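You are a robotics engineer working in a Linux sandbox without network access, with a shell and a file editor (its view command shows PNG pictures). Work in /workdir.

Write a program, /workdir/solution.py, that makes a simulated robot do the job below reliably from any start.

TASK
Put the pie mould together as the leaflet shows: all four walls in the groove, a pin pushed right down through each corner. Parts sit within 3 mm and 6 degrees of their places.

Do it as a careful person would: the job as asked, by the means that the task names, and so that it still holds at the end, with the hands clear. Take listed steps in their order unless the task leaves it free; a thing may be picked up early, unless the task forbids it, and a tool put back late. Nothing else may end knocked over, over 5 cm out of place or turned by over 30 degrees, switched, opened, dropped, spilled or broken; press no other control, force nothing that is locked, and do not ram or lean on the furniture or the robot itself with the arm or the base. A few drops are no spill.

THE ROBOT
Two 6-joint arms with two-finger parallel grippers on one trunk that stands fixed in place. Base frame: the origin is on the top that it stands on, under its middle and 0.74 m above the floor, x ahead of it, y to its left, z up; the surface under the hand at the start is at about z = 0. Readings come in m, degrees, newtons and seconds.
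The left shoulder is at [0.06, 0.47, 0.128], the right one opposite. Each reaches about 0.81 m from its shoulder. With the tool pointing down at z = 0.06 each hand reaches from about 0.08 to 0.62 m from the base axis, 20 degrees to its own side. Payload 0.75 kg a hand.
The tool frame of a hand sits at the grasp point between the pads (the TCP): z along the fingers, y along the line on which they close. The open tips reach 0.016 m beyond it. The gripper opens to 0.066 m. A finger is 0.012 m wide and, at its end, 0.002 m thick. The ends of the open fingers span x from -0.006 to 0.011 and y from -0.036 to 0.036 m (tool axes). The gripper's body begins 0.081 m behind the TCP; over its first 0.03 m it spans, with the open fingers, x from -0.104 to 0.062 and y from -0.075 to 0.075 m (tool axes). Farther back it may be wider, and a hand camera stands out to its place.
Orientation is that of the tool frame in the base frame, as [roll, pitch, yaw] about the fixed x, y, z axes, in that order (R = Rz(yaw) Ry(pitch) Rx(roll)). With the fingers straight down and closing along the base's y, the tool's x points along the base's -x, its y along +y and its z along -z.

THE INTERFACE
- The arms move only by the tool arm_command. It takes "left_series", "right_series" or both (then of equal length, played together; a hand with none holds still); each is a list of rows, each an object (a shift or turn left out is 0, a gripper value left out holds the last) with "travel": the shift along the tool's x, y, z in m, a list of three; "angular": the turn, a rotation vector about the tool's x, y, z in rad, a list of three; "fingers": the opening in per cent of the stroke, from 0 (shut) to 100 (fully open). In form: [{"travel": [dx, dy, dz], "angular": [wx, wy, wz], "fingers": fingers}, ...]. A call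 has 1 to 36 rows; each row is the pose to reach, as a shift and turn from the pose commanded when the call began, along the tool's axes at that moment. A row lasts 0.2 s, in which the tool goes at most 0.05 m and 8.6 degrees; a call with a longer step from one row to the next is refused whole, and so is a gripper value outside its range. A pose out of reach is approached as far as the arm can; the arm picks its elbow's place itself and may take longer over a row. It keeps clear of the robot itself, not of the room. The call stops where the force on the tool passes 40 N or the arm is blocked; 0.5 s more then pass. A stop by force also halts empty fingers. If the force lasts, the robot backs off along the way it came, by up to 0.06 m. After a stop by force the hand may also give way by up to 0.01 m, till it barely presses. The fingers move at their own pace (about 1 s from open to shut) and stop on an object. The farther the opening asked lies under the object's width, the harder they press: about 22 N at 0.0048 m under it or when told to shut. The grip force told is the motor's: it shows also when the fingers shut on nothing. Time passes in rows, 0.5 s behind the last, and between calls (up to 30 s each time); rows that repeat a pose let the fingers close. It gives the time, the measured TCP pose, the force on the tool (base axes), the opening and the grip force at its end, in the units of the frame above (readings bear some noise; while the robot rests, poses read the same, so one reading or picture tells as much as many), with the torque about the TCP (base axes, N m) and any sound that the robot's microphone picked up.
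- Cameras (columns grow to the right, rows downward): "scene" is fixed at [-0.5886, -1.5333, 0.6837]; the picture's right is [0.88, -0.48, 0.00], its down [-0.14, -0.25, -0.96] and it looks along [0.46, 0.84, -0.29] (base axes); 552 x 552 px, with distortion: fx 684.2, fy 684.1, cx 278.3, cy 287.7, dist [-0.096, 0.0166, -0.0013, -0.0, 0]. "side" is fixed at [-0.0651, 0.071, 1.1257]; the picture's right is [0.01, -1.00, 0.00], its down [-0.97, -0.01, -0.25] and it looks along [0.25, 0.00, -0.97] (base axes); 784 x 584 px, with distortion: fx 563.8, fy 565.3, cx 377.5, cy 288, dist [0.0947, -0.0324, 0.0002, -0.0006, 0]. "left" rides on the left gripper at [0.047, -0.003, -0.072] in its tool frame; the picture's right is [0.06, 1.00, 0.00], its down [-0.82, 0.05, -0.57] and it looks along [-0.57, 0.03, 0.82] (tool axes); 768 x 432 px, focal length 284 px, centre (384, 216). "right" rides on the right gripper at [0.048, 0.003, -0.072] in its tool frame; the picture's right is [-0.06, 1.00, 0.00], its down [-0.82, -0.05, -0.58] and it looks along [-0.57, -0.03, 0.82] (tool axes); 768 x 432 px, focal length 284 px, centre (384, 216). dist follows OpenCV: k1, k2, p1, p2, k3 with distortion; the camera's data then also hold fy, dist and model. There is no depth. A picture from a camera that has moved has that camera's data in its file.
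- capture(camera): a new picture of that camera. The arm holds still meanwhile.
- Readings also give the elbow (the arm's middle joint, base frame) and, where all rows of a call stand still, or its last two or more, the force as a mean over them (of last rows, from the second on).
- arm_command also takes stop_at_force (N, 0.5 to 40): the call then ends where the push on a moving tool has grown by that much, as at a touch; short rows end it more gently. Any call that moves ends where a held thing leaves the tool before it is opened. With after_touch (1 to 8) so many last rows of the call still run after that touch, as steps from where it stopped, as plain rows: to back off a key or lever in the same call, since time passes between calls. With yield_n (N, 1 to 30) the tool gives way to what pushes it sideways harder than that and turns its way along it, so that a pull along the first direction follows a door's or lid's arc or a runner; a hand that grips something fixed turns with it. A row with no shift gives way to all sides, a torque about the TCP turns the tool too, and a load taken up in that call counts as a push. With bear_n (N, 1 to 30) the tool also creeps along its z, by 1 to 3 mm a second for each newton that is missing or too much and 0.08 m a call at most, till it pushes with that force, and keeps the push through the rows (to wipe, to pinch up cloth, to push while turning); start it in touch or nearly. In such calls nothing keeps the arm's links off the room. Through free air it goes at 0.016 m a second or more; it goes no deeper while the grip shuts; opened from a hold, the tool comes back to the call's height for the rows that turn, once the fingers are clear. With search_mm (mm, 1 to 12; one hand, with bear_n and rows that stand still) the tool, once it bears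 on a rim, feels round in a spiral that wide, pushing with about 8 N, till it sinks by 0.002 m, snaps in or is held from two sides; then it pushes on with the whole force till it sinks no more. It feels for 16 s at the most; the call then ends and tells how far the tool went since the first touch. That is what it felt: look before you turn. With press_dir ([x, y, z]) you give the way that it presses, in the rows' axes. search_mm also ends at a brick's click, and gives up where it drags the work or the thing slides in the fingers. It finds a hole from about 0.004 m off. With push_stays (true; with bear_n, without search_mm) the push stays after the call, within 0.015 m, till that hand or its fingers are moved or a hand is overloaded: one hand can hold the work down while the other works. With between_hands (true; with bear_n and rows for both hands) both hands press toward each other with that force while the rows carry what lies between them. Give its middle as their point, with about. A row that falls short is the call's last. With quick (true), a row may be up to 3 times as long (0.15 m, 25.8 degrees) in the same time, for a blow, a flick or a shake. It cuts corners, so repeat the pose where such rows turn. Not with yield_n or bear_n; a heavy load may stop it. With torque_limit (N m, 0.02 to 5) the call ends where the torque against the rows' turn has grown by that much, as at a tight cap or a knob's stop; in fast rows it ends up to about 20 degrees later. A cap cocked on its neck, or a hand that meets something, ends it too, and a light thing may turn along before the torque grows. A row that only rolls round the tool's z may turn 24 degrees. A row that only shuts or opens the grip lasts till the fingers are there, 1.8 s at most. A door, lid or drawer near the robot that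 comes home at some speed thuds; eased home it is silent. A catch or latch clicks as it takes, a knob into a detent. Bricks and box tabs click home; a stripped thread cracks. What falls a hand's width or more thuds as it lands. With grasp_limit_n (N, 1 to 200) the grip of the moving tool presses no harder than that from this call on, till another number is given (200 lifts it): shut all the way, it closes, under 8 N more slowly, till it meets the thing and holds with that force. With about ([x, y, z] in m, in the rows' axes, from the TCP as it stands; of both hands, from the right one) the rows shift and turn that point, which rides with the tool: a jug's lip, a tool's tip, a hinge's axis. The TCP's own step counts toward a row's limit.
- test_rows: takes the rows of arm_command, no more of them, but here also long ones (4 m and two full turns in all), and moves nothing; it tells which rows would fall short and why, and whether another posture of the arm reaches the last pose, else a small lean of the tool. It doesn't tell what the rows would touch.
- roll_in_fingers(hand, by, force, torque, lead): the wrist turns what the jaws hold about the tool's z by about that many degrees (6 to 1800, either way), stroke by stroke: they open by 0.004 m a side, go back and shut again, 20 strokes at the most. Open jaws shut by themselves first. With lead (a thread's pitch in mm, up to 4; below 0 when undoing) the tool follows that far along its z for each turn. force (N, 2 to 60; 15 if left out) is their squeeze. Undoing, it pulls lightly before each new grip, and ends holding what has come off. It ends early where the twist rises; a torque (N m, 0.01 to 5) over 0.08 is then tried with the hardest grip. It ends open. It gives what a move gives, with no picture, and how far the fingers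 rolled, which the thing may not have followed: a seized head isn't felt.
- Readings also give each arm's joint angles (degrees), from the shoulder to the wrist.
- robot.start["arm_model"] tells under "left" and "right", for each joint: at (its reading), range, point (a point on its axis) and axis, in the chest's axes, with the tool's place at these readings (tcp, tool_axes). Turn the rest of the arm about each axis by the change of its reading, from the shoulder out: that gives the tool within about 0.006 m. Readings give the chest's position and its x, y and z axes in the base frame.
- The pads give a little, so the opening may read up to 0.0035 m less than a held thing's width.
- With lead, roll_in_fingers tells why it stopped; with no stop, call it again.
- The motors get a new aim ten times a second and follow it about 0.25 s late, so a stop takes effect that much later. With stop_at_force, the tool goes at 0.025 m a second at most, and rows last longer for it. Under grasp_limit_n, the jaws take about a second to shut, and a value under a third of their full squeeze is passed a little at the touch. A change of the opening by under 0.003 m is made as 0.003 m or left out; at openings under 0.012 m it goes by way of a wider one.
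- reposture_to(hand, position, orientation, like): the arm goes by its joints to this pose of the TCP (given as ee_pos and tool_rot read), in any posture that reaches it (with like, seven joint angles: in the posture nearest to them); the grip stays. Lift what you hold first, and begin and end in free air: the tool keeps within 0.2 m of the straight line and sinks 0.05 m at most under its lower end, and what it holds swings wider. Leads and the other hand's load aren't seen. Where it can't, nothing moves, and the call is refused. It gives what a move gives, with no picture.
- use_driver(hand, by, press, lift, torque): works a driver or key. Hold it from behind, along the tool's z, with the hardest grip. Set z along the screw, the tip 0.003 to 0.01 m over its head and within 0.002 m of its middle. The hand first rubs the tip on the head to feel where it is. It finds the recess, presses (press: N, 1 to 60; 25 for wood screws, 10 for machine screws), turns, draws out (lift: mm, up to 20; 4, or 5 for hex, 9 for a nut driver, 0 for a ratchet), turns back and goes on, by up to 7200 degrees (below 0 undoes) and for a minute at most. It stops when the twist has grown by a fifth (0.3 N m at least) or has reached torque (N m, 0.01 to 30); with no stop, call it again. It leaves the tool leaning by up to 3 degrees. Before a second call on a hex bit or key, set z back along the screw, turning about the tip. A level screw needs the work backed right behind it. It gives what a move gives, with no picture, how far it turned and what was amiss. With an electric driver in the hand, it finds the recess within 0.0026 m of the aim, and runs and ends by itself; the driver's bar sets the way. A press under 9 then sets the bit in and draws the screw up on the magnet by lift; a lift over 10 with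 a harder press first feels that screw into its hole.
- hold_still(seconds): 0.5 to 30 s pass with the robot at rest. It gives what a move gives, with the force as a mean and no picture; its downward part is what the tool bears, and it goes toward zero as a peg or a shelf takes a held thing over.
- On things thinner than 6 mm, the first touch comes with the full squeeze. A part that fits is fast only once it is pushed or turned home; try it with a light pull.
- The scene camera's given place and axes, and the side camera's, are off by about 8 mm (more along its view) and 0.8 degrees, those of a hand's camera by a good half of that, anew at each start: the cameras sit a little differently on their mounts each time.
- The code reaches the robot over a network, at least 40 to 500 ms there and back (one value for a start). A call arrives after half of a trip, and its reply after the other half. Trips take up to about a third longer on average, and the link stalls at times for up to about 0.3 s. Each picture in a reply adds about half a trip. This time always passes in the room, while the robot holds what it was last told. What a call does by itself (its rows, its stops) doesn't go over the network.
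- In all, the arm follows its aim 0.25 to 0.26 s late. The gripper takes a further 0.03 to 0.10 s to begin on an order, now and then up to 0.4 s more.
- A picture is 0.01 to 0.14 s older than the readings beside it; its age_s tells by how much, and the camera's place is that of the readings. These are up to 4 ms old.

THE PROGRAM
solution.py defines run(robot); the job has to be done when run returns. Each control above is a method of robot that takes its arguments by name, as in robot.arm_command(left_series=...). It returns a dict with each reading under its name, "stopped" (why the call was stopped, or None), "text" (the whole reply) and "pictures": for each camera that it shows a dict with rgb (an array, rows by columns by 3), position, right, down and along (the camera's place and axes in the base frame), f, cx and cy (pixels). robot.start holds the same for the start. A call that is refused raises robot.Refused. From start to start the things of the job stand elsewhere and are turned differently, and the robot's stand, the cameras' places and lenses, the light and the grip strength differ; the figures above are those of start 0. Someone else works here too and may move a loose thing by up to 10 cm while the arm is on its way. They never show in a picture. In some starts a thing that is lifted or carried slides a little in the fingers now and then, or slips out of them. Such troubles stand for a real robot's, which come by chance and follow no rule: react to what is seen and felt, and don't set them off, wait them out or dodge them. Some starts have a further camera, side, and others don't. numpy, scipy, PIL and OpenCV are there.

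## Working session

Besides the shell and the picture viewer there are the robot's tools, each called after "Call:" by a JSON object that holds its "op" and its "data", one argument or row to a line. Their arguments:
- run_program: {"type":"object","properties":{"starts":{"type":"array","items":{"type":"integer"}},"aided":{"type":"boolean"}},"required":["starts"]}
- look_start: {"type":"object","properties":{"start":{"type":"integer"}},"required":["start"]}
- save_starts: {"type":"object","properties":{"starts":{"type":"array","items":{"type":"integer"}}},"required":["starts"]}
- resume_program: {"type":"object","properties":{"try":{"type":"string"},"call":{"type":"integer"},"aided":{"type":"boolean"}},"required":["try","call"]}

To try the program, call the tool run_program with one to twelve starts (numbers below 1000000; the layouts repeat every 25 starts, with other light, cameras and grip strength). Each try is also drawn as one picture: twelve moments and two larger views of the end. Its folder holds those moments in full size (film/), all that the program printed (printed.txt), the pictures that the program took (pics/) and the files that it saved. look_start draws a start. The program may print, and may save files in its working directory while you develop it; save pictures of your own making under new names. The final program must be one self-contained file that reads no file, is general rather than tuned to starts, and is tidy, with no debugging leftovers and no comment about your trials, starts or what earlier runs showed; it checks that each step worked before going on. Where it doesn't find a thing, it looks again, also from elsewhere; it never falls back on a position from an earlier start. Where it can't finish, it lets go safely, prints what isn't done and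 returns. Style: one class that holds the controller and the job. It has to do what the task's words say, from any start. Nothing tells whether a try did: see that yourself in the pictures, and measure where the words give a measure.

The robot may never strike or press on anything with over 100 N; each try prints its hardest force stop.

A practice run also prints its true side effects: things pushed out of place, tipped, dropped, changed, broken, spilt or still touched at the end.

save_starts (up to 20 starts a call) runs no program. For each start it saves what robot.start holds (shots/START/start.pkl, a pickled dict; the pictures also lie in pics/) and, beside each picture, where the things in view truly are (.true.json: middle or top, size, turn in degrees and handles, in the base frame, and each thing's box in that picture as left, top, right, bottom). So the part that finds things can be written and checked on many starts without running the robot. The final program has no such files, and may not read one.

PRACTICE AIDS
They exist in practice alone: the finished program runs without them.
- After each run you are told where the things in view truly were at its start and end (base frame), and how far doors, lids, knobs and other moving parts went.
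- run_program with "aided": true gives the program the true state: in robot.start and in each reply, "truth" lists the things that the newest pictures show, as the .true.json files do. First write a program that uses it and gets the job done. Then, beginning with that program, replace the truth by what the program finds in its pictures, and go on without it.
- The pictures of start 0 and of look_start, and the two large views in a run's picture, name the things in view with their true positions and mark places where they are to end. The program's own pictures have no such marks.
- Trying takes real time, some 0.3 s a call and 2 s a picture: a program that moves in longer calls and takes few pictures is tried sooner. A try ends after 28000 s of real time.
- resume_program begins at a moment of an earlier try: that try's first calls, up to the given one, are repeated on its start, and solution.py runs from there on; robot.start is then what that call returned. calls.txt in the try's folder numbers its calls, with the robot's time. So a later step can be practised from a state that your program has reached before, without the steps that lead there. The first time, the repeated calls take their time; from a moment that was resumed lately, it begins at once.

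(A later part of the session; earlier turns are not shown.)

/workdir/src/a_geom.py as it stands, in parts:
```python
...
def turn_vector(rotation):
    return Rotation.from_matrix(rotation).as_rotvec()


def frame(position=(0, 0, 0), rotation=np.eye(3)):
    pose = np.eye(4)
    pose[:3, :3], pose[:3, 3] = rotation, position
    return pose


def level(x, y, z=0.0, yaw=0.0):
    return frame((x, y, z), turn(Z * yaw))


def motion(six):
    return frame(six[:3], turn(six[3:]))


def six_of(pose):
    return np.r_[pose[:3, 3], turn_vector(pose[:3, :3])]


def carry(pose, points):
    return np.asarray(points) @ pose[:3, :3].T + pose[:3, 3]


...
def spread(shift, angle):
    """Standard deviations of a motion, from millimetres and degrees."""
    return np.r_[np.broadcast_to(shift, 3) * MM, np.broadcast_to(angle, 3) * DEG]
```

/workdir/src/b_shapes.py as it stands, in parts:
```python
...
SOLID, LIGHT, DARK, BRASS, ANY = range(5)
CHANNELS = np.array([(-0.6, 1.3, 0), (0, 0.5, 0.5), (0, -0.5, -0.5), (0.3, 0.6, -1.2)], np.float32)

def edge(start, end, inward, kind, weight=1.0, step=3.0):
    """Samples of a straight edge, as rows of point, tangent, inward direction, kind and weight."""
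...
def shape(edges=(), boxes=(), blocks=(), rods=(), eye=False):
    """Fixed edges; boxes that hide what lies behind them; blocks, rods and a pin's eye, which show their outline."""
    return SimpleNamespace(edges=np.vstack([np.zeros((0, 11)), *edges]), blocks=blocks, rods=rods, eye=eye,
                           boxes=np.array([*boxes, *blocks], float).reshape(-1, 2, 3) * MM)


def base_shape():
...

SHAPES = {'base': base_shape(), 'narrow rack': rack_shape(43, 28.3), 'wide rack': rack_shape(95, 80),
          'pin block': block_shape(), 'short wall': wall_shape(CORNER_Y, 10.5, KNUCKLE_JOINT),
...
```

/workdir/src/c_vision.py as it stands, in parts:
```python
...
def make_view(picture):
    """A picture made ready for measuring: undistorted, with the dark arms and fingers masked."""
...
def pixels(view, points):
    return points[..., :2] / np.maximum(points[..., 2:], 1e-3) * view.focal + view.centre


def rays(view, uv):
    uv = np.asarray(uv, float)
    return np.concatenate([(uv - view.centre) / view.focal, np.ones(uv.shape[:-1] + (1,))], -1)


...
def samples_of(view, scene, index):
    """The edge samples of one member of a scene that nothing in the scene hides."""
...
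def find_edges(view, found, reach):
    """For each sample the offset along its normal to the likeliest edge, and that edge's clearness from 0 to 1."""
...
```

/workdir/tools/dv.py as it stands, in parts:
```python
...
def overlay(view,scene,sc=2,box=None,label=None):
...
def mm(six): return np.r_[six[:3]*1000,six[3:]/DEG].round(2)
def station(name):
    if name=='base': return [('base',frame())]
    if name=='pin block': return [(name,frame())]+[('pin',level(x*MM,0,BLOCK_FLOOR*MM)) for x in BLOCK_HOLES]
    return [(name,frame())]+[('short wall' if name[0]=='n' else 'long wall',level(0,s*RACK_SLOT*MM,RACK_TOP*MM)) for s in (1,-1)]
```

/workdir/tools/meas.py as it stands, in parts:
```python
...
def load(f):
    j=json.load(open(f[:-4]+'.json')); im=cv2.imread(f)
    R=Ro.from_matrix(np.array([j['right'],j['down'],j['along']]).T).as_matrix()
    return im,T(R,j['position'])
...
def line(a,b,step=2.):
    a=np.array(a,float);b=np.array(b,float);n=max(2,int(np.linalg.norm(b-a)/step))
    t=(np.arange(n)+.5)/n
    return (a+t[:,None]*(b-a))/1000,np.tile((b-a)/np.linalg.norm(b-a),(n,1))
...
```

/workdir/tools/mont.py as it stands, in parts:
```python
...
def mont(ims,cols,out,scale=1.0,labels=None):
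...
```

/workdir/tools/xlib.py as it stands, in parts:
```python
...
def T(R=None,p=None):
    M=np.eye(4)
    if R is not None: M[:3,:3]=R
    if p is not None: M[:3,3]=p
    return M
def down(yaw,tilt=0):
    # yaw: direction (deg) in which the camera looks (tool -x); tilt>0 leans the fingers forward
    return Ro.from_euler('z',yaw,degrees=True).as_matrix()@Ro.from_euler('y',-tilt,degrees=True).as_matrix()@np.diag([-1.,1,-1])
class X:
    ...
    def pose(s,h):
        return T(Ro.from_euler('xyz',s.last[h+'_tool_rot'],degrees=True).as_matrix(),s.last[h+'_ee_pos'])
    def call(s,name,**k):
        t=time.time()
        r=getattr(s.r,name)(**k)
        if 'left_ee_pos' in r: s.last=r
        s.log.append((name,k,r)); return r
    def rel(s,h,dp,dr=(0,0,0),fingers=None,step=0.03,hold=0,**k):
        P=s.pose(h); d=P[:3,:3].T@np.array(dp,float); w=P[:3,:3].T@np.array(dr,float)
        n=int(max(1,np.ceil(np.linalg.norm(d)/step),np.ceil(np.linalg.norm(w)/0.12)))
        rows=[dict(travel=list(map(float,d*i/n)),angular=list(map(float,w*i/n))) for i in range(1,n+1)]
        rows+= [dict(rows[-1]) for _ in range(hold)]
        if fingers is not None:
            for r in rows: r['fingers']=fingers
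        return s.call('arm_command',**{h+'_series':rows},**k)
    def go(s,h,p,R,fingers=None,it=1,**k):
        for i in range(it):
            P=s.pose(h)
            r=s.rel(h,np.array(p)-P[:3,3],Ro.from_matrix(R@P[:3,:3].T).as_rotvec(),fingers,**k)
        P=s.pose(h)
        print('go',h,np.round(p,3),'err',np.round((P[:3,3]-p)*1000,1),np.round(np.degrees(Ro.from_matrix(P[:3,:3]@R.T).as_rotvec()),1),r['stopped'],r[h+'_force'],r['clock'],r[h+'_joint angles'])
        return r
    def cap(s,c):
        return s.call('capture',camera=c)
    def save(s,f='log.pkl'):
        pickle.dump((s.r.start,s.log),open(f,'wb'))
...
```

```bash
cd /workdir; cat tools/t3.py tools/t2.py; python3 tools/lay.py; cat shots/0/pics/000_side.true.json | head -c 3500
```

```text
from dv import *
import dv
from scipy.optimize import least_squares
def rpose(r,h): return frame(r[h+'_ee_pos'],Rotation.from_euler('xyz',r[h+'_tool_rot'],degrees=True).as_matrix())
V=[]
for i in range(40):
    s=pickle.load(open(f'/workdir/shots/{i}/start.pkl','rb'))
    for h in ('left','right'):
        v=make_view(s['pictures'][h]); v.blocked[:]=0; V.append((i,h,v,inv(rpose(s,h))@v.pose,s[h+'_width']))
for h in ('left','right'):
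    a=np.array([six_of(d[3]) for d in V if d[1]==h]); print(h,a.mean(0)*1000,a.std(0)*1000)
i,h,v,C,w=V[0]; C=C@motion(np.array([.8,-3.2,-11.6,0,0,0])*MM)
def onplane(uv,y):
    d=C[:3,:3]@rays(v,uv); return (C[:3,3]+d*(y*MM-C[1,3])/d[1])*1000
print(onplane((296,170),-33),onplane((473,181),33),onplane((298,193),-33),onplane((468,203),33),onplane((240,345),-33),onplane((513,345),33),onplane((184,218),-48),onplane((580,233),48))
P=np.r_[onplane((473,181),33),onplane((468,203),33),onplane((513,345),33),onplane((580,233),48)]
def mk(P,w=66.1):
    A,B,D,E=P.reshape(4,3)+(0,(w-66.1)/2,0); L=[]
    for s in (1,-1):
        m=np.array([1,s,1]); mid=(A+B+D+E)/4*m
        for a,b,n in ((A,B,8),(B,D,20),(A,E,20)):
            a,b=a*m,b*m; L.append(edge(a+(b-a)*.08,b-(b-a)*.08,mid-(a+b)/2,DARK,1.5,norm(b-a)*.84/n))
    return shape(L)
X0=[np.zeros(6)]*len(V)
for it in range(3):
    obs=[]
    SHAPES['f']=mk(P)
    for k,(i,h,v,C,w) in enumerate(V):
        sc=lambda x:[[('f',inv(C@motion(x)))]]
        r=fit([v],sc,spread((4,4,9),.5)); v.maps=None; X0[k]=r.x
        s=samples_of(v,sc(r.x)[0],0); o,c=find_edges(v,s,2); obs.append((s.uv+o[:,None]*s.normal,s.normal,c,r.match[0,0]))
    good=[k for k in range(len(V)) if obs[k][3]>.45]
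    P0=P.copy()
    def f(x):
        pts=mk(x[:12]).edges[:,:3]; r=[]
        for n,k in enumerate(good):
            e=x[12+6*n:18+6*n]*MM; r.append(np.r_[((pixels(V[k][2],carry(inv(V[k][3]@motion(e)),pts))-obs[k][0])*obs[k][1]).sum(1)*obs[k][2]*2,e/spread((4,4,9),.5)])
        return np.r_[np.ravel(r),(x[:12]-P0)/3]
    S=np.zeros((102*len(good)+12,12+6*len(good)),bool); S[:,:12]=1
    for n in range(len(good)): S[102*n:102*n+102,12+6*n:18+6*n]=1
    r=least_squares(f,np.r_[P,np.ravel([X0[k] for k in good])*1000],jac_sparsity=S,loss='soft_l1',max_nfev=25,x_scale='jac'); P=r.x[:12]
    E=r.x[12:].reshape(-1,6)*MM
    print(len(good),P.reshape(4,3),np.median(abs(r.fun)),mm(E.mean(0)),mm(E.std(0)),mm(E[0]),mm(E[1]),np.sort([o[3] for o in obs])[[0,2,5,10,40]])
pickle.dump(P,open('/tmp/P.pkl','wb'))
SHAPES['f']=mk(P)
mont([overlay(V[k][2],[('f',inv(V[k][3]@motion(X0[k])))],1.5,(150,110,620,400)) for k in (0,1,2,7)],2,'/workdir/view/m.png')
from dv import *
from scipy.optimize import least_squares
res=pickle.load(open('/tmp/res.pkl','rb'))
J=[0,1,3,4,5,6]
def fk(m,q,full=False):
    M=np.eye(4); ax=[]
    for j,a in zip(J,q):
        p=np.array(m['point'][j])+(0,0,.128); w=np.array(m['axis'][j]); w=w/norm(w); R=turn(w*(a-m['at'][j]*DEG))
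        ax.append((carry(M,p),M[:3,:3]@w)); M=M@frame(p-R@p,R)
    M=M@frame(np.array(m['tcp'])+(0,0,.128),Rotation.from_matrix(np.array(m['tool_axes']).T).as_matrix())
    return (M,ax) if full else M
def rpose(r,h): return frame(r[h+'_ee_pos'],Rotation.from_euler('xyz',r[h+'_tool_rot'],degrees=True).as_matrix())
data={'left':[],'right':[]}
for run in (4,5):
    st,log=pickle.load(open(f'/workdir/runs/00{run}_start0/log.pkl','rb'))
    last=st;prev=st
    for name,k,r in log:
        if name=='capture':
            h=k['camera']; p=np.array(r['pictures'][h]['position'])
            for n,f,Ct,C in res:
                if f'00{run}_' in f and norm(C[:3,3]-p)<1e-6 and not any(d[0]==f for d in data[h]):
                    q=np.array(last[h+'_joint angles'])[J]*DEG
                    data[h].append((f,q,rpose(last,h),C,Ct,q-np.array(prev[h+'_joint angles'])[J]*DEG,n))
        else: prev=last; last=r
for h in data:
    m=st['arm_model'][h]
    print(h,np.abs([mm(six_of(inv(fk(m,d[1]))@d[2])) for d in data[h]]).max(0), 'cam in tool',np.mean([six_of(inv(d[2])@d[3]) for d in data[h]],0)*1000,np.std([mm(six_of(inv(d[2])@d[3])) for d in data[h]],0))
    def grav(q):
        M,ax=fk(m,q,True); ms=[(ax[2][0],.6),((ax[2][0]+ax[4][0])/2,.7),(carry(M,(-.01,0,-.11)),.9)]
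        return np.array([sum(np.cross(c-p,-Z*w*9.8)@a for i,(c,w) in enumerate(ms) if i>=(0,0,1,2,2,2)[j]) for j,(p,a) in enumerate(ax)])
    names=sorted(set(d[6] for d in data[h]))
    for mode in (0,1,2):
      def f(x,pr=True):
        r=[]
        for fn,q,P,C,Ct,dq,n in data[h]:
            e=x[:6]+(mode>0)*x[12:18]*grav(q)+(mode>1)*x[18:24]*np.tanh(dq/.005)
            i=24+3*names.index(n); c=Ct[:3,3]*(1,1,0); O=frame(c)@level(x[i],x[i+1],0,x[i+2])@frame(-c)
            pred=fk(m,q+e)@inv(fk(m,q))@C@motion(x[6:12])
            r.append(six_of(inv(pred@frame((0,0,.13)))@O@Ct@frame((0,0,.13)))/spread(1,.3))
        return np.r_[np.ravel(r),x/np.r_[np.full(6,3*DEG),spread((5,5,12),.6),np.full(6,1*DEG),np.full(6,.5*DEG),np.tile((.0005,.0005,.4*DEG),len(names))]] if pr else np.array(r)
      r=least_squares(f,np.zeros(24+3*len(names)),loss='soft_l1')
      print(mode,'off',r.x[:6]/DEG,'mount',mm(r.x[6:12]),'sag',r.x[12:18]/DEG,'lash',r.x[18:24]/DEG,'\n   rms',np.sqrt((f(r.x,False)**2).mean(0))*[1,1,1,.3,.3,.3])
    print(np.c_[f(r.x,False)*[1,1,1,.3,.3,.3]][:12], grav(data[h][0][1]))
 0 base [0.159 0.019]    88 | short R pick 0.27-0.33 (o 0.77) put 0.41-0.59 | long  L pick 0.21-0.23 (o 0.75) put 0.45-0.47 | corne R pick 0.24-0.37 (o 0.57) put 0.40-0.60  [0.491, -0.119, 0.133]
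 1 base [0.175 0.012]    36 | short R pick 0.32-0.36 (o 0.75) put 0.43-0.57 | long  L pick 0.23-0.29 (o 0.77) put 0.44-0.51 | corne R pick 0.16-0.29 (o 0.65) put 0.40-0.59  [0.502, 0.038, 0.133]
 2 base [ 0.244 -0.044]    47 | short R pick 0.29-0.33 (o 0.70) put 0.38-0.55 | long  L pick 0.23-0.26 (o 0.76) put 0.51-0.58 | corne R pick 0.24-0.37 (o 0.57) put 0.36-0.56  [0.504, -0.111, 0.133]
 3 base [0.195 0.041]   -21 | short L pick 0.22-0.25 (o 0.71) put 0.40-0.51 | long  R pick 0.27-0.28 (o 0.66) put 0.49-0.57 | corne L pick 0.25-0.30 (o 0.75) put 0.37-0.54  0
 4 base [0.224 0.051]   -63 | short L pick 0.19-0.21 (o 0.73) put 0.36-0.54 | long  R pick 0.25-0.26 (o 0.69) put 0.52-0.57 | corne L pick 0.22-0.27 (o 0.75) put 0.36-0.55  0
 5 base [ 0.191 -0.005]    34 | short L pick 0.25-0.26 (o 0.70) put 0.47-0.53 | long  R pick 0.24-0.28 (o 0.76) put 0.46-0.51 | corne L pick 0.26-0.37 (o 0.72) put 0.43-0.56  0
 6 base [ 0.22  -0.022]   -34 | short L pick 0.29-0.31 (o 0.63) put 0.45-0.59 | long  R pick 0.20-0.24 (o 0.71) put 0.44-0.51 | corne L pick 0.21-0.29 (o 0.72) put 0.42-0.61  0
 7 base [0.219 0.001]   167 | short L pick 0.30-0.31 (o 0.64) put 0.45-0.55 | long  R pick 0.29-0.29 (o 0.65) put 0.46-0.53 | corne L pick 0.27-0.40 (o 0.66) put 0.42-0.58  0
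 8 base [0.197 0.101]    -5 | short L pick 0.20-0.20 (o 0.74) put 0.36-0.44 | long  R pick 0.27-0.30 (o 0.64) put 0.55-0.62 | corne L pick 0.21-0.31 (o 0.70) put 0.33-0.47  0
 9 base [ 0.129 -0.018]   -97 | short R pick 0.25-0.29 (o 0.76) put 0.37-0.55 | long  L pick 0.23-0.25 (o 0.70) put 0.48-0.50 | corne R pick 0.16-0.28 (o 0.66) put 0.37-0.55  [0.475, -0.05, 0.133]
10 base [0.209 0.012]   -86 | short R pick 0.28-0.29 (o 0.69) put 0.42-0.59 | long  L pick 0.26-0.27 (o 0.67) put 0.47-0.49 | corne R pick 0.24-0.37 (o 0.57) put 0.41-0.60  [0.443, -0.001, 0.133]
11 base [0.154 0.055]   -74 | short R pick 0.35-0.37 (o 0.67) put 0.45-0.62 | long  L pick 0.16-0.22 (o 0.87) put 0.43-0.43 | corne R pick 0.19-0.32 (o 0.62) put 0.43-0.63  [0.459, 0.169, 0.133]
12 base [0.24  0.035]   118 | short L pick 0.24-0.25 (o 0.70) put 0.38-0.56 | long  R pick 0.26-0.26 (o 0.68) put 0.51-0.56 | corne L pick 0.20-0.29 (o 0.75) put 0.38-0.57  0
13 base [0.189 0.079]   -85 | short R pick 0.35-0.37 (o 0.62) put 0.48-0.65 | long  L pick 0.18-0.24 (o 0.87) put 0.40-0.42 | corne R pick 0.22-0.36 (o 0.58) put 0.47-0.66  [0.391, 0.011, 0.133]
14 base [0.151 0.016]   104 | short L pick 0.22-0.25 (o 0.73) put 0.37-0.55 | long  R pick 0.24-0.25 (o 0.70) put 0.48-0.51 | corne L pick 0.18-0.29 (o 0.65) put 0.37-0.56  0
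15 base [0.151 0.003]  -100 | short R pick 0.23-0.28 (o 0.72) put 0.39-0.57 | long  L pick 0.22-0.23 (o 0.71) put 0.46-0.49 | corne R pick 0.16-0.30 (o 0.65) put 0.39-0.58  [0.368, -0.029, 0.133]
16 base [0.153 0.056]    74 | short L pick 0.21-0.22 (o 0.73) put 0.35-0.51 | long  R pick 0.24-0.25 (o 0.69) put 0.53-0.54 | corne L pick 0.19-0.22 (o 0.77) put 0.33-0.52  0
17 base [0.075 0.132]    12 | short L pick 0.17-0.20 (o 0.75) put 0.34-0.36 | long  R pick 0.37-0.41 (o 0.61) put 0.57-0.64 | corne L pick 0.23-0.27 (o 0.75) put 0.30-0.40  0
18 base [0.114 0.137]   -11 | short L pick 0.18-0.19 (o 0.76) put 0.32-0.38 | long  R pick 0.22-0.24 (o 0.70) put 0.57-0.65 | corne L pick 0.21-0.23 (o 0.76) put 0.28-0.41  0
19 base [0.171 0.08 ]    63 | short L pick 0.17-0.20 (o 0.76) put 0.34-0.48 | long  R pick 0.27-0.28 (o 0.68) put 0.55-0.57 | corne L pick 0.22-0.26 (o 0.73) put 0.31-0.50  0
20 base [0.268 0.069]  -106 | short R pick 0.34-0.39 (o 0.66) put 0.49-0.67 | long  L pick 0.22-0.23 (o 0.71) put 0.43-0.48 | corne R pick 0.20-0.33 (o 0.61) put 0.48-0.67  [0.489, 0.149, 0.133]
21 base [0.206 0.099]    -3 | short L pick 0.22-0.22 (o 0.72) put 0.37-0.44 | long  R pick 0.25-0.28 (o 0.72) put 0.55-0.62 | corne L pick 0.24-0.37 (o 0.73) put 0.33-0.48  0
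22 base [0.19  0.116]    -4 | short R pick 0.32-0.34 (o 0.66) put 0.59-0.62 | long  L pick 0.16-0.22 (o 0.85) put 0.34-0.41 | corne R pick 0.22-0.34 (o 0.60) put 0.56-0.66  0
23 base [0.179 0.019]    91 | short R pick 0.34-0.36 (o 0.63) put 0.41-0.59 | long  L pick 0.19-0.23 (o 0.78) put 0.46-0.48 | corne R pick 0.19-0.32 (o 0.62) put 0.41-0.60  [0.451, 0.011, 0.133]
24 base [0.214 0.006]  -103 | short R pick 0.23-0.25 (o 0.74) put 0.41-0.59 | long  L pick 0.25-0.27 (o 0.68) put 0.47-0.51 | corne R pick 0.23-0.36 (o 0.58) put 0.41-0.60  [0.404, -0.013, 0.133]
[{'name': 'pin block', 'centre': [0.041, -0.177, 0.018], 'size': [0.18, 0.06, 0.036], 'yaw': -67.0, 'tilt': 0, 'foot_top_z': [0.0, 0.036], 'box': [245, 242, 343, 286]}]
{"time_s": 0.0, "things": [{"name": "mould base", "centre": [0.159, 0.019, 0.007], "size": [0.212, 0.102, 0.014], "yaw": 88.0, "tilt": 0, "foot_top_z": [0.0, 0.014], "box": [352, 297, 459, 352]}, {"name": "short mould wall", "centre": [0.26, -0.29, 0.052], "size": [0.085, 0.011, 0.08], "yaw": -61.0, "tilt": 0, "foot_top_z": [0.012, 0.092], "box": [542, 256, 586, 286]}, {"name": "long mould wall", "centre": [0.132, 0.275, 0.052], "size": [0.195, 0.011, 0.08], "yaw": -81.0, "tilt": 0, "foot_top_z": [0.012, 0.092], "box": [215, 318, 324, 343]}, {"name": "short mould wall", "centre": [0.312, -0.261, 0.052], "size": [0.085, 0.011, 0.08], "yaw": -61.0, "tilt": 0, "foot_top_z": [0.012, 0.092], "box": [526, 230, 569, 260]}, {"name": "long mould wall", "centre": [0.191, 0.285, 0.052], "size": [0.195, 0.011, 0.08], "yaw": -81.0, "tilt": 0, "foot_top_z": [0.012, 0.092], "box": [213, 287, 320, 312]}, {"name": "corner pin", "centre": [0.042, -0.1, 0.058], "size": [0.024, 0.01, 0.104], "yaw": -95.0, "tilt": 2, "foot_top_z": [0.006, 0.11], "box": [468, 376, 482, 385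]}, {"name": "corner pin", "centre": [0.035, -0.145, 0.058], "size": [0.024, 0.01, 0.104], "yaw": -95.0, "tilt": 2, "foot_top_z": [0.006, 0.11], "box": [493, 381, 507, 387]}, {"name": "corner pin", "centre": [0.031, -0.19, 0.058], "size": [0.024, 0.01, 0.104], "yaw": -95.0, "tilt": 2, "foot_top_z": [0.006, 0.11], "box": [517, 384, 533, 390]}, {"name": "corner pin", "centre": [0.027, -0.237, 0.058], "size": [0.024, 0.01, 0.104], "yaw": -95.0, "tilt": 2, "foot_top_z": [0.006, 0.11], "box": [542, 387, 561, 393]}, {"name": "narrow rack", "centre": [0.286, -0.276, 0.015], "size": [0.086, 0.12, 0.029], "yaw": -61.0, "tilt": 0, "foot_top_z": [0.0, 0.029], "box": [516, 230, 584, 299]}, {"name": "wide rack", "centre": [0.161, 0.28, 0.015], "size": [0.19, 0.12, 0.029], "yaw": -81.0, "tilt": 0, "foot_top_z": [0.0, 0.029], "box": [225, 286, 327, 359]}, {"name": "leaflet", "centre": [0.491, -0.119, 0.133], "size": [0.42, 0.193, 0.265], "yaw": -94.0, "tilt": 0, "foot_top_z": [0.0, 0.265], "box": [368, 61, 622, 222]}]}
```

View /workdir/start0/pics/000_side.png

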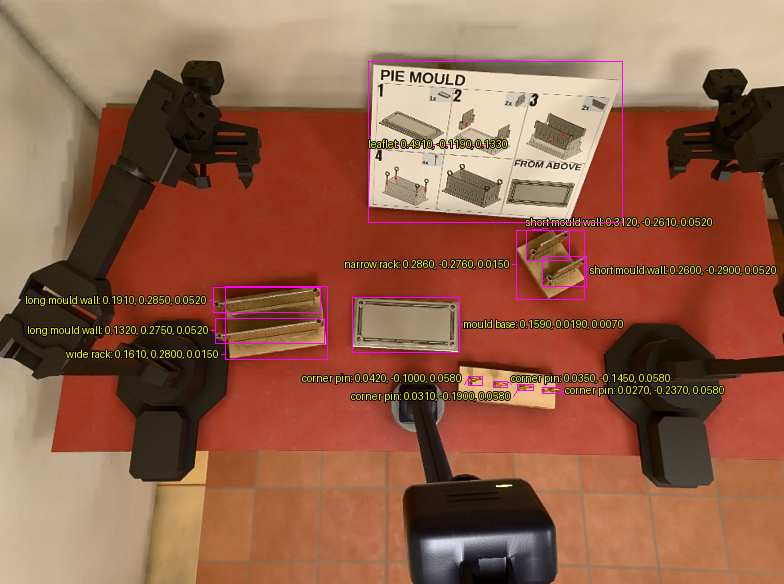

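View /workdir/runs/005_start0/film.png

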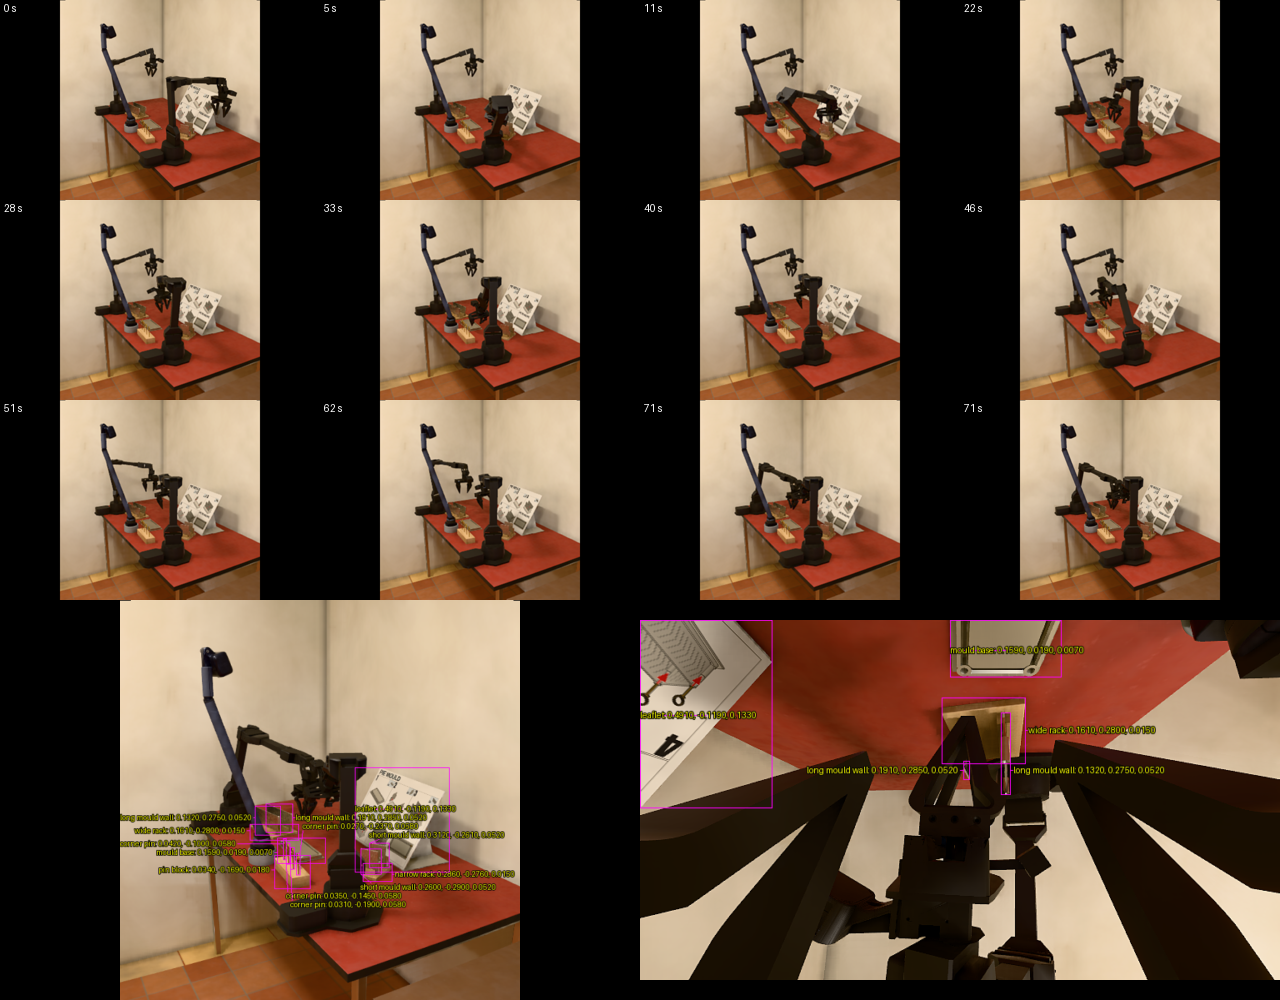

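```bash
cd /workdir/tools; cat mont.py crop.py; cat > t4.py <<'E'
from dv import *
ims=[]
for f in ('/workdir/shots/0/pics/000_left.png','/workdir/shots/0/pics/000_right.png','/workdir/runs/005_start0/pics/079_left.png','/workdir/runs/005_start0/pics/074_left.png'):
    im=cv2.imread(f).astype(float); im=(255*(im/255)**.55).astype('u1')
    c=cv2.resize(im[120:300,230:550],None,fx=3,fy=3,interpolation=cv2.INTER_CUBIC)
    for x in range(240,550,20): cv2.putText(c,str(x),((x-230)*3-10,10),0,.35,(255,255,0),1); cv2.line(c,((x-230)*3+1,12),((x-230)*3+1,18),(255,255,0))
    for y in range(140,300,20): cv2.putText(c,str(y),(0,(y-120)*3+4),0,.35,(255,255,0),1)
    ims.append(c)
cv2.imwrite('/workdir/view/m.png',np.vstack([np.hstack(ims[:2]),np.hstack(ims[2:])]))
E
python3 t4.py
```

```text
import sys,cv2,numpy as np
def mont(ims,cols,out,scale=1.0,labels=None):
    h=max(i.shape[0] for i in ims); w=max(i.shape[1] for i in ims)
    rows=(len(ims)+cols-1)//cols
    M=np.zeros((rows*h,cols*w,3),np.uint8)
    for k,i in enumerate(ims):
        i=i.copy()
        if labels: cv2.putText(i,str(labels[k]),(5,22),0,0.7,(0,255,255),2)
        M[(k//cols)*h:(k//cols)*h+i.shape[0],(k%cols)*w:(k%cols)*w+i.shape[1]]=i
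    if scale!=1: M=cv2.resize(M,None,fx=scale,fy=scale,interpolation=cv2.INTER_AREA if scale<1 else cv2.INTER_CUBIC)
    cv2.imwrite(out,M)
if __name__=='__main__':
    out=sys.argv[1]; cols=int(sys.argv[2]); sc=float(sys.argv[3])
    mont([cv2.imread(f) for f in sys.argv[4:]],cols,out,sc,[f.split('/')[-1][:-4] for f in sys.argv[4:]])
import sys,cv2,numpy as np
sys.path.insert(0,'/workdir/tools')
from mont import mont
# crop.py out cols scale file:x0,y0,x1,y1 ...
out=sys.argv[1]; cols=int(sys.argv[2]); sc=float(sys.argv[3]); ims=[]
for a in sys.argv[4:]:
    f,b=a.split(':'); x0,y0,x1,y1=map(int,b.split(','))
    ims.append(cv2.resize(cv2.imread(f)[y0:y1,x0:x1],None,fx=sc,fy=sc,interpolation=cv2.INTER_CUBIC))
mont(ims,cols,out)
```

View /workdir/view/m.png

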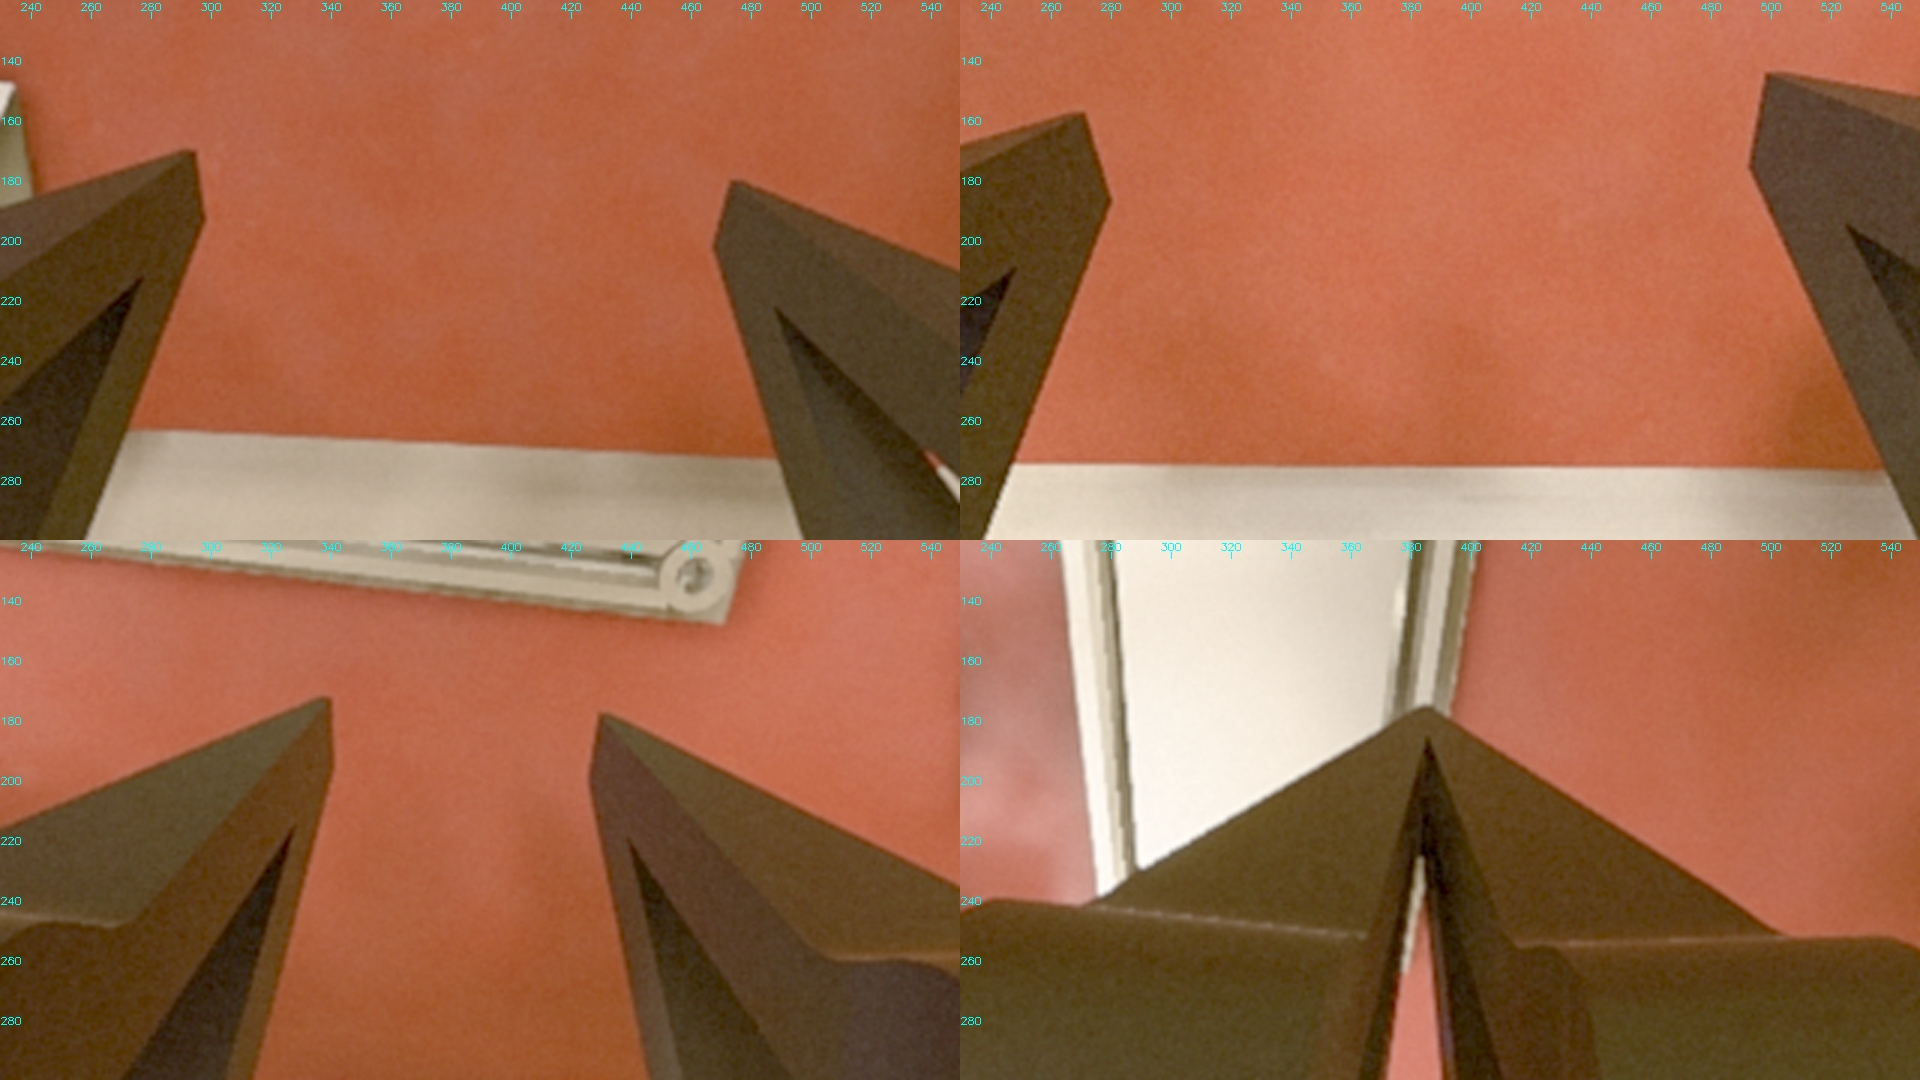

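```bash
cd /workdir/tools; cat > t3.py <<'E'
from dv import *
from scipy.optimize import least_squares
def rpose(r,h): return frame(r[h+'_ee_pos'],Rotation.from_euler('xyz',r[h+'_tool_rot'],degrees=True).as_matrix())
V=[]
for i in range(40):
    s=pickle.load(open(f'/workdir/shots/{i}/start.pkl','rb'))
    for h in ('left','right'):
        v=make_view(s['pictures'][h]); v.blocked[:]=0; V.append((i,h,v,inv(rpose(s,h))@v.pose,s[h+'_width']))
i,h,v,C,w=V[0]; C=C@motion(np.array([.8,-3.2,-11.4,0,0,0])*MM)
def onplane(uv,y):
    d=C[:3,:3]@rays(v,uv); return (C[:3,3]+d*(y*MM-C[1,3])/d[1])*1000
print(onplane((294.5,169.5),-33),onplane((473.5,180),33),onplane((298,193),-33),onplane((467.5,202),33),onplane((260,298),-33),onplane((497,298),33))
P=np.r_[onplane((473.5,180),33),onplane((467.5,202),33),onplane((513,345),34),onplane((580,225),48),onplane((476,179.5),34)]
def mk(P,w=66.1):
    A,B,D,E,F=P.reshape(5,3)+(0,(w-66.1)/2,0); L=[]
    for s in (1,-1):
        m=np.array([1,s,1])
        for a,b,n,inw in ((A,B,8,Y*s),(B,D,20,Y*s),(F,E,20,-X)):
            a,b=a*m,b*m; L.append(edge(a+(b-a)*.08,b-(b-a)*.08,inw,DARK,2.5 if n==8 else 1,norm(b-a)*.84/n))
    return shape(L)
X0=[np.zeros(6)]*len(V)
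for it in range(3):
    obs=[]
    SHAPES['f']=mk(P)
    for k,(i,h,v,C,w) in enumerate(V):
        sc=lambda x:[[('f',inv(C@motion(x)))]]
        r=fit([v],sc,spread((4,4,9),.5)); v.maps=None; X0[k]=r.x
        s=samples_of(v,sc(r.x)[0],0); o,c=find_edges(v,s,2); obs.append((s.uv+o[:,None]*s.normal,s.normal,c,r.match[0,0]))
    good=[k for k in range(len(V)) if obs[k][3]>.45]
    P0=P.copy(); N=len(obs[0][0])+6
    def f(x):
        pts=mk(x[:15]).edges[:,:3]; r=[]
        for n,k in enumerate(good):
            e=x[15+6*n:21+6*n]*MM; r.append(np.r_[((pixels(V[k][2],carry(inv(V[k][3]@motion(e)),pts))-obs[k][0])*obs[k][1]).sum(1)*obs[k][2]*2,e/spread((4,4,9),.5)])
        return np.r_[np.ravel(r),(x[:15]-P0)/3,(x[[1,4]]-33.05)*100]
    S=np.zeros((N*len(good)+17,15+6*len(good)),bool); S[:,:15]=1
    for n in range(len(good)): S[N*n:N*n+N,15+6*n:21+6*n]=1
    r=least_squares(f,np.r_[P,np.ravel([X0[k] for k in good])*1000],jac_sparsity=S,loss='soft_l1',max_nfev=25,x_scale='jac'); P=r.x[:15]
    E=r.x[15:].reshape(-1,6)*MM
    print(len(good),P.reshape(5,3),np.median(abs(r.fun)),mm(E.mean(0)),mm(E.std(0)),mm(E[0]),mm(E[1]),np.sort([o[3] for o in obs])[[0,2,5,10,40]])
pickle.dump(P,open('/tmp/P.pkl','wb'))
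SHAPES['f']=mk(P)
o=np.argsort([o[3] for o in obs])
mont([overlay(V[k][2],[('f',inv(V[k][3]@motion(X0[k])))],1.5,(150,110,620,400)) for k in (0,1,o[0],o[1])],2,'/workdir/view/m.png')
E
time python3 t3.py
```

```text
[  6.79 -33.    17.71] [10.05 33.   10.59] [ -3.83 -33.    18.25] [ 0.67 33.   10.63] [-10.74 -33.   -28.21] [ -5.71  33.   -29.07]
72 [[ 13.42  33.05  13.38]
 [ -0.37  33.05  13.47]
 [-14.6   36.03 -38.45]
 [ 18.12  48.92 -25.4 ]
 [  8.92  33.71  16.2 ]] 0.07796972709404704 [ 0.21  0.11 -1.43 -0.   -0.03 -0.05] [2.92 2.35 5.44 0.3  0.27 0.28] [-0.26  0.64  8.61 -0.23  0.03  0.08] [ 1.71  0.77  4.16 -0.14  0.26 -0.32] [0.1  0.34 0.41 0.47 0.63]
78 [[ 11.93  33.05  14.07]
 [ -0.75  33.05  14.32]
 [-19.49  37.93 -41.1 ]
 [ 17.34  50.81 -24.99]
 [  8.52  34.12  16.72]] 0.09384728881936957 [ 0.21 -0.14 -0.74 -0.   -0.01 -0.06] [2.88 2.49 6.03 0.27 0.31 0.28] [ -0.75  -3.36 -12.21   0.25   0.19  -0.01] [ 0.44  0.81  9.53 -0.03 -0.35 -0.06] [0.4  0.48 0.52 0.56 0.72]
78 [[ 11.03  33.05  14.38]
 [ -1.01  33.05  14.55]
 [-20.48  38.27 -41.1 ]
 [ 17.12  51.49 -25.46]
 [  8.33  34.36  16.54]] 0.09159300413823344 [ 0.21 -0.07 -0.39 -0.   -0.01 -0.06] [2.93 2.51 6.03 0.27 0.31 0.27] [ -0.76  -3.37 -11.86   0.21   0.18   0.01] [ 0.5   0.91  9.92 -0.01 -0.37 -0.08] [0.41 0.54 0.56 0.61 0.76]
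real	0m39.194s
user	1m2.075s
sys	0m3.982s
```

View /workdir/view/m.png

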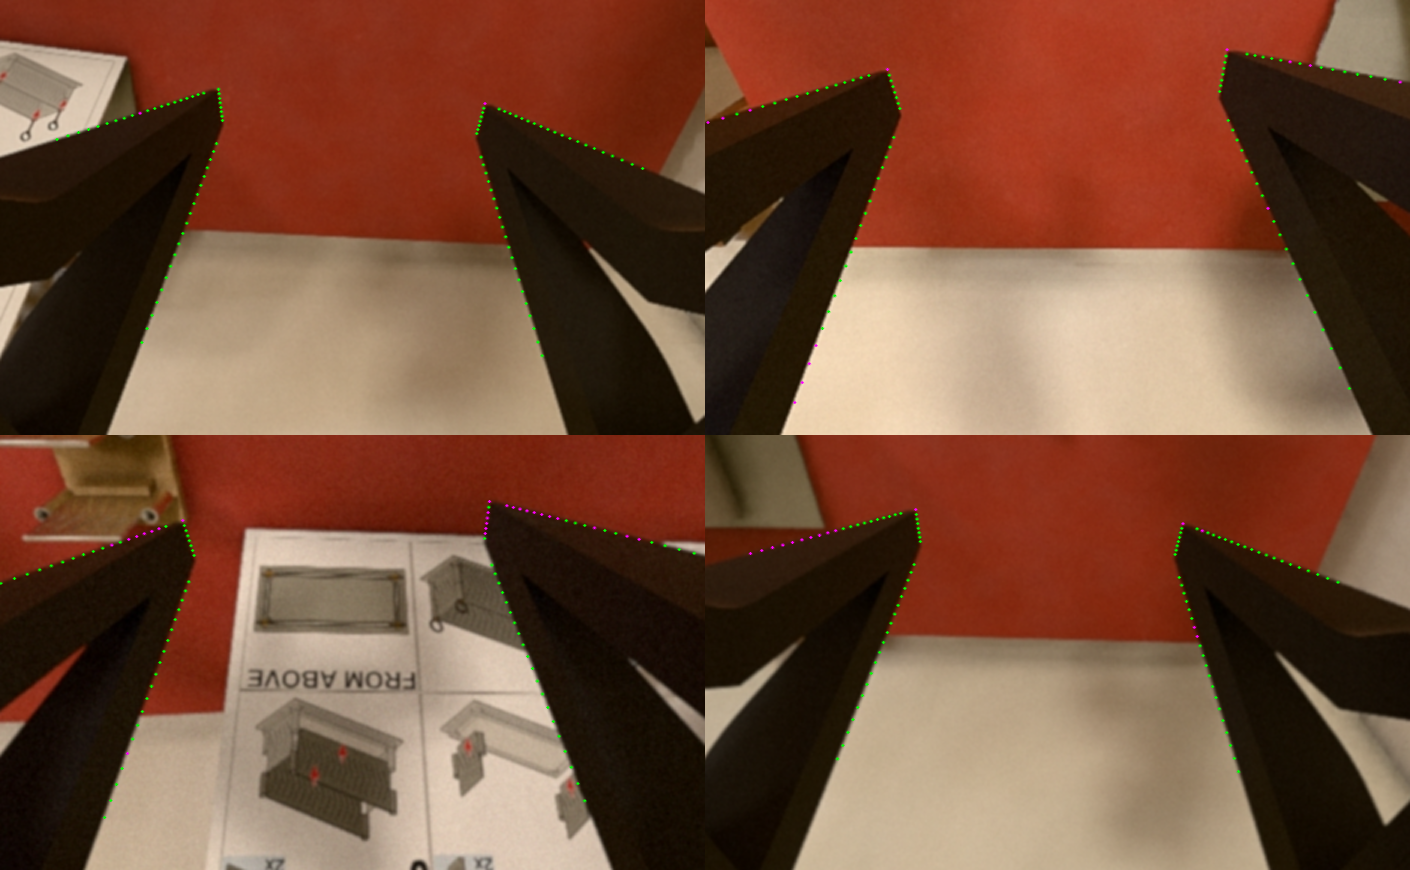

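```bash
cd /workdir/tools; sed -i 's/(0, -0.5, -0.5), (0.3/(-0.5, -0.3, -0.2), (0.3/' ../src/b_shapes.py; sed -i 's/^def mk(P,w=66.1):/P=np.array([8.5,33.05,15,-1,33.05,15,-20.5,38.3,-41.1,17.1,51.5,-25.5,8.3,34.3,16])\ndef mk(P,w=66.1):/; s/range(3):/range(4):/; s/(x\[:15\]-P0)\/3/(x[:15]-P0)\/2/; s/max_nfev=25/max_nfev=60/' t3.py; time python3 t3.py
```

```text
[  6.79 -33.    17.71] [10.05 33.   10.59] [ -3.83 -33.    18.25] [ 0.67 33.   10.63] [-10.74 -33.   -28.21] [ -5.71  33.   -29.07]
80 [[  8.23  33.05  14.74]
 [ -1.17  33.05  14.81]
 [-21.08  38.42 -41.71]
 [ 17.04  51.58 -25.48]
 [  8.33  34.67  16.1 ]] 0.10525832023462657 [ 0.27 -0.12 -0.2  -0.   -0.01 -0.05] [2.95 2.49 6.16 0.27 0.32 0.27] [ -0.87  -3.45 -11.5    0.2    0.24   0.01] [ 0.58  0.82 10.26 -0.04 -0.41 -0.08] [0.55 0.64 0.68 0.7  0.79]
80 [[  7.97  33.05  14.69]
 [ -1.21  33.05  14.8 ]
 [-21.18  38.45 -41.79]
 [ 17.02  51.71 -25.71]
 [  8.32  34.63  16.01]] 0.09540810109846877 [ 0.27 -0.06 -0.2  -0.   -0.01 -0.05] [2.95 2.49 6.16 0.27 0.32 0.28] [ -0.87  -3.42 -11.5    0.18   0.24   0.01] [ 0.57  0.89 10.27 -0.02 -0.4  -0.08] [0.63 0.71 0.72 0.75 0.83]
80 [[  7.73  33.05  14.69]
 [ -1.23  33.05  14.79]
 [-21.25  38.47 -41.9 ]
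 [ 17.04  51.8  -25.89]
 [  8.3   34.64  15.98]] 0.09638859111109922 [ 0.27 -0.05 -0.19 -0.   -0.01 -0.05] [2.96 2.49 6.16 0.27 0.32 0.27] [ -0.91  -3.4  -11.51   0.18   0.25   0.  ] [ 0.56  0.92 10.27 -0.01 -0.4  -0.08] [0.63 0.71 0.72 0.75 0.84]
80 [[  7.51  33.05  14.7 ]
 [ -1.25  33.05  14.79]
 [-21.31  38.48 -42.02]
 [ 17.05  51.88 -26.05]
 [  8.3   34.65  15.95]] 0.09774836136201175 [ 0.27 -0.04 -0.18 -0.   -0.01 -0.05] [2.95 2.49 6.16 0.27 0.32 0.28] [ -0.91  -3.41 -11.49   0.17   0.25   0.  ] [ 0.55  0.94 10.28 -0.   -0.38 -0.08] [0.63 0.71 0.72 0.75 0.83]
real	1m4.557s
user	1m34.551s
sys	0m4.842s
```

```bash
cd /workdir; python3 - <<'E'
s=open('src/b_shapes.py').read()
s=s.replace('''SHAPES = {'base': base_shape(),''','''def finger_shape():
    """The outline of the fully open fingers as the hand's own camera sees it, in the tool frame."""
    lines = (((7.4, 33.05, 14.7), (-0.6, 33.05, 14.8), Y, 2.5, 1.0), ((-2.9, 33.5, 10.2), (-19.7, 38.05, -37.5), Y, 1.0, 2.5),
             ((9.0, 36.0, 12.6), (16.35, 50.5, -22.7), -X, 1.0, 2.0))
    return shape([edge(np.multiply(a, side), np.multiply(b, side), inward * side, DARK, weight, step)
                  for a, b, inward, weight, step in lines for side in ((1, 1, 1), (1, -1, 1))])


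SHAPES = {'fingers': finger_shape(), 'base': base_shape(),''')
open('src/b_shapes.py','w').write(s)
E
cat > tools/xl2.py <<'E'
from dv import *
from xlib import X as X0, down
class D(X0):
    def __init__(s,robot):
        X0.__init__(s,robot); s.cam={}
        for h in ('left','right'):
            p=robot.start['pictures'].get(h) or s.cap(h)['pictures'][h]
            v=make_view(p); v.blocked[:]=0; C=inv(s.pose(h))@v.pose
            r=fit([v],lambda x:[[('fingers',inv(C@motion(x)))]],spread((4,4,9),.5)); s.cam[h]=C@motion(r.x)
            print(h,'mount',mm(r.x),r.match)
    def loc(s,h,name,guess,sig=(12,3)):
        r=s.cap(h); v=make_view(r['pictures'][h]); C=s.pose(h)@s.cam[h]
        pv=frame((0,0,.1)); O=inv(C)@guess
        sc=lambda x:[[(n,inv(pv)@np.eye(4)@pv@pv@motion(np.r_[x[:3],x[3:6]])@inv(pv)@O@level(0,0,0,x[6])@p) for n,p in station(name)]]
        f=fit([v],sc,np.r_[spread(*sig),1.5*DEG])
        P=C@sc(f.x)[0][0][1]
        print('loc',name,mm(six_of(P)),{k[1]:round(m,2) for k,m in f.match.items()})
        return P
    def mv(s,h,P,it=2,**k):
        for i in range(it):
            Q=s.pose(h); r=s.rel(h,P[:3,3]-Q[:3,3],turn_vector(P[:3,:3]@Q[:3,:3].T),**k)
        Q=s.pose(h); print('mv',mm(np.r_[Q[:3,3]-P[:3,3],turn_vector(Q[:3,:3]@P[:3,:3].T)]),r['stopped'],r[h+'_force'],r[h+'_width'],r[h+'_grip_force'])
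        return r
    def truth(s,name,c='side'):
        t=[(x['centre'],x['yaw'],x['tilt']) for x in s.cap(c).get('truth',[]) if x['name']==name]; print('truth',name,t); return t
E
cat > solution.py <<'E'
import sys; sys.path.insert(0,'/workdir/tools')
from xl2 import *
def run(robot):
    x=D(robot); h='right'
    x.go(h,[0.25,-0.25,0.22],down(90))
    x.go(h,[0.2,-0.02,0.14],down(90),it=2)
    P0=x.pose(h)
    def show(t): Q=x.pose(h); print(t,mm(np.r_[Q[:3,3]-P0[:3,3],turn_vector(Q[:3,:3]@P0[:3,:3].T)]),x.last[h+'_force'])
    for ax in (X,Y,Z):
        for s in (1,-1):
            o=[]
            for i in range(8):
                x.rel(h,ax*s*.001); o.append((x.pose(h)[:3,3]-P0[:3,3])*1000)
            print(ax*s,np.array(o).T.round(1).tolist())
    show('after')
    for k in range(3):
        x.rel(h,np.array([1,1,1])*.01*(-1)**k);x.rel(h,-np.array([1,1,1])*.01*(-1)**k); show('back')
        rows=[dict(travel=[a*.004*(-1)**i]*3,angular=[a*.02*(-1)**i]*3) for i,a in enumerate(np.linspace(1,0,10))]
        x.call('arm_command',right_series=rows); show('dither')
    x.go(h,[0.16,-0.08,0.14],down(88),it=2)
    B=x.loc(h,'base',level(.159,.019,0,88*DEG))
    G=lambda a,b,c: B@frame((a,b,c),down(0))
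    x.mv(h,G(-.06,0,.06),fingers=0)
    B=x.loc(h,'base',B,(3,1))
    x.mv(h,G(-.06,0,.035))
    x.cap(h);x.cap('scene')
    r=x.rel(h,-Z*.025,stop_at_force=4,step=.003); print(r['text']); show('touch'); print(mm(six_of(inv(B)@x.pose(h))))
    x.rel(h,-Z*.004); show('press')
    for i in range(4):
        x.rel(h,-Y*.02,step=.005); show('drag'); x.truth('mould base')
    x.rel(h,Z*.08)
    x.save()
E
```

```text
(no output)
```

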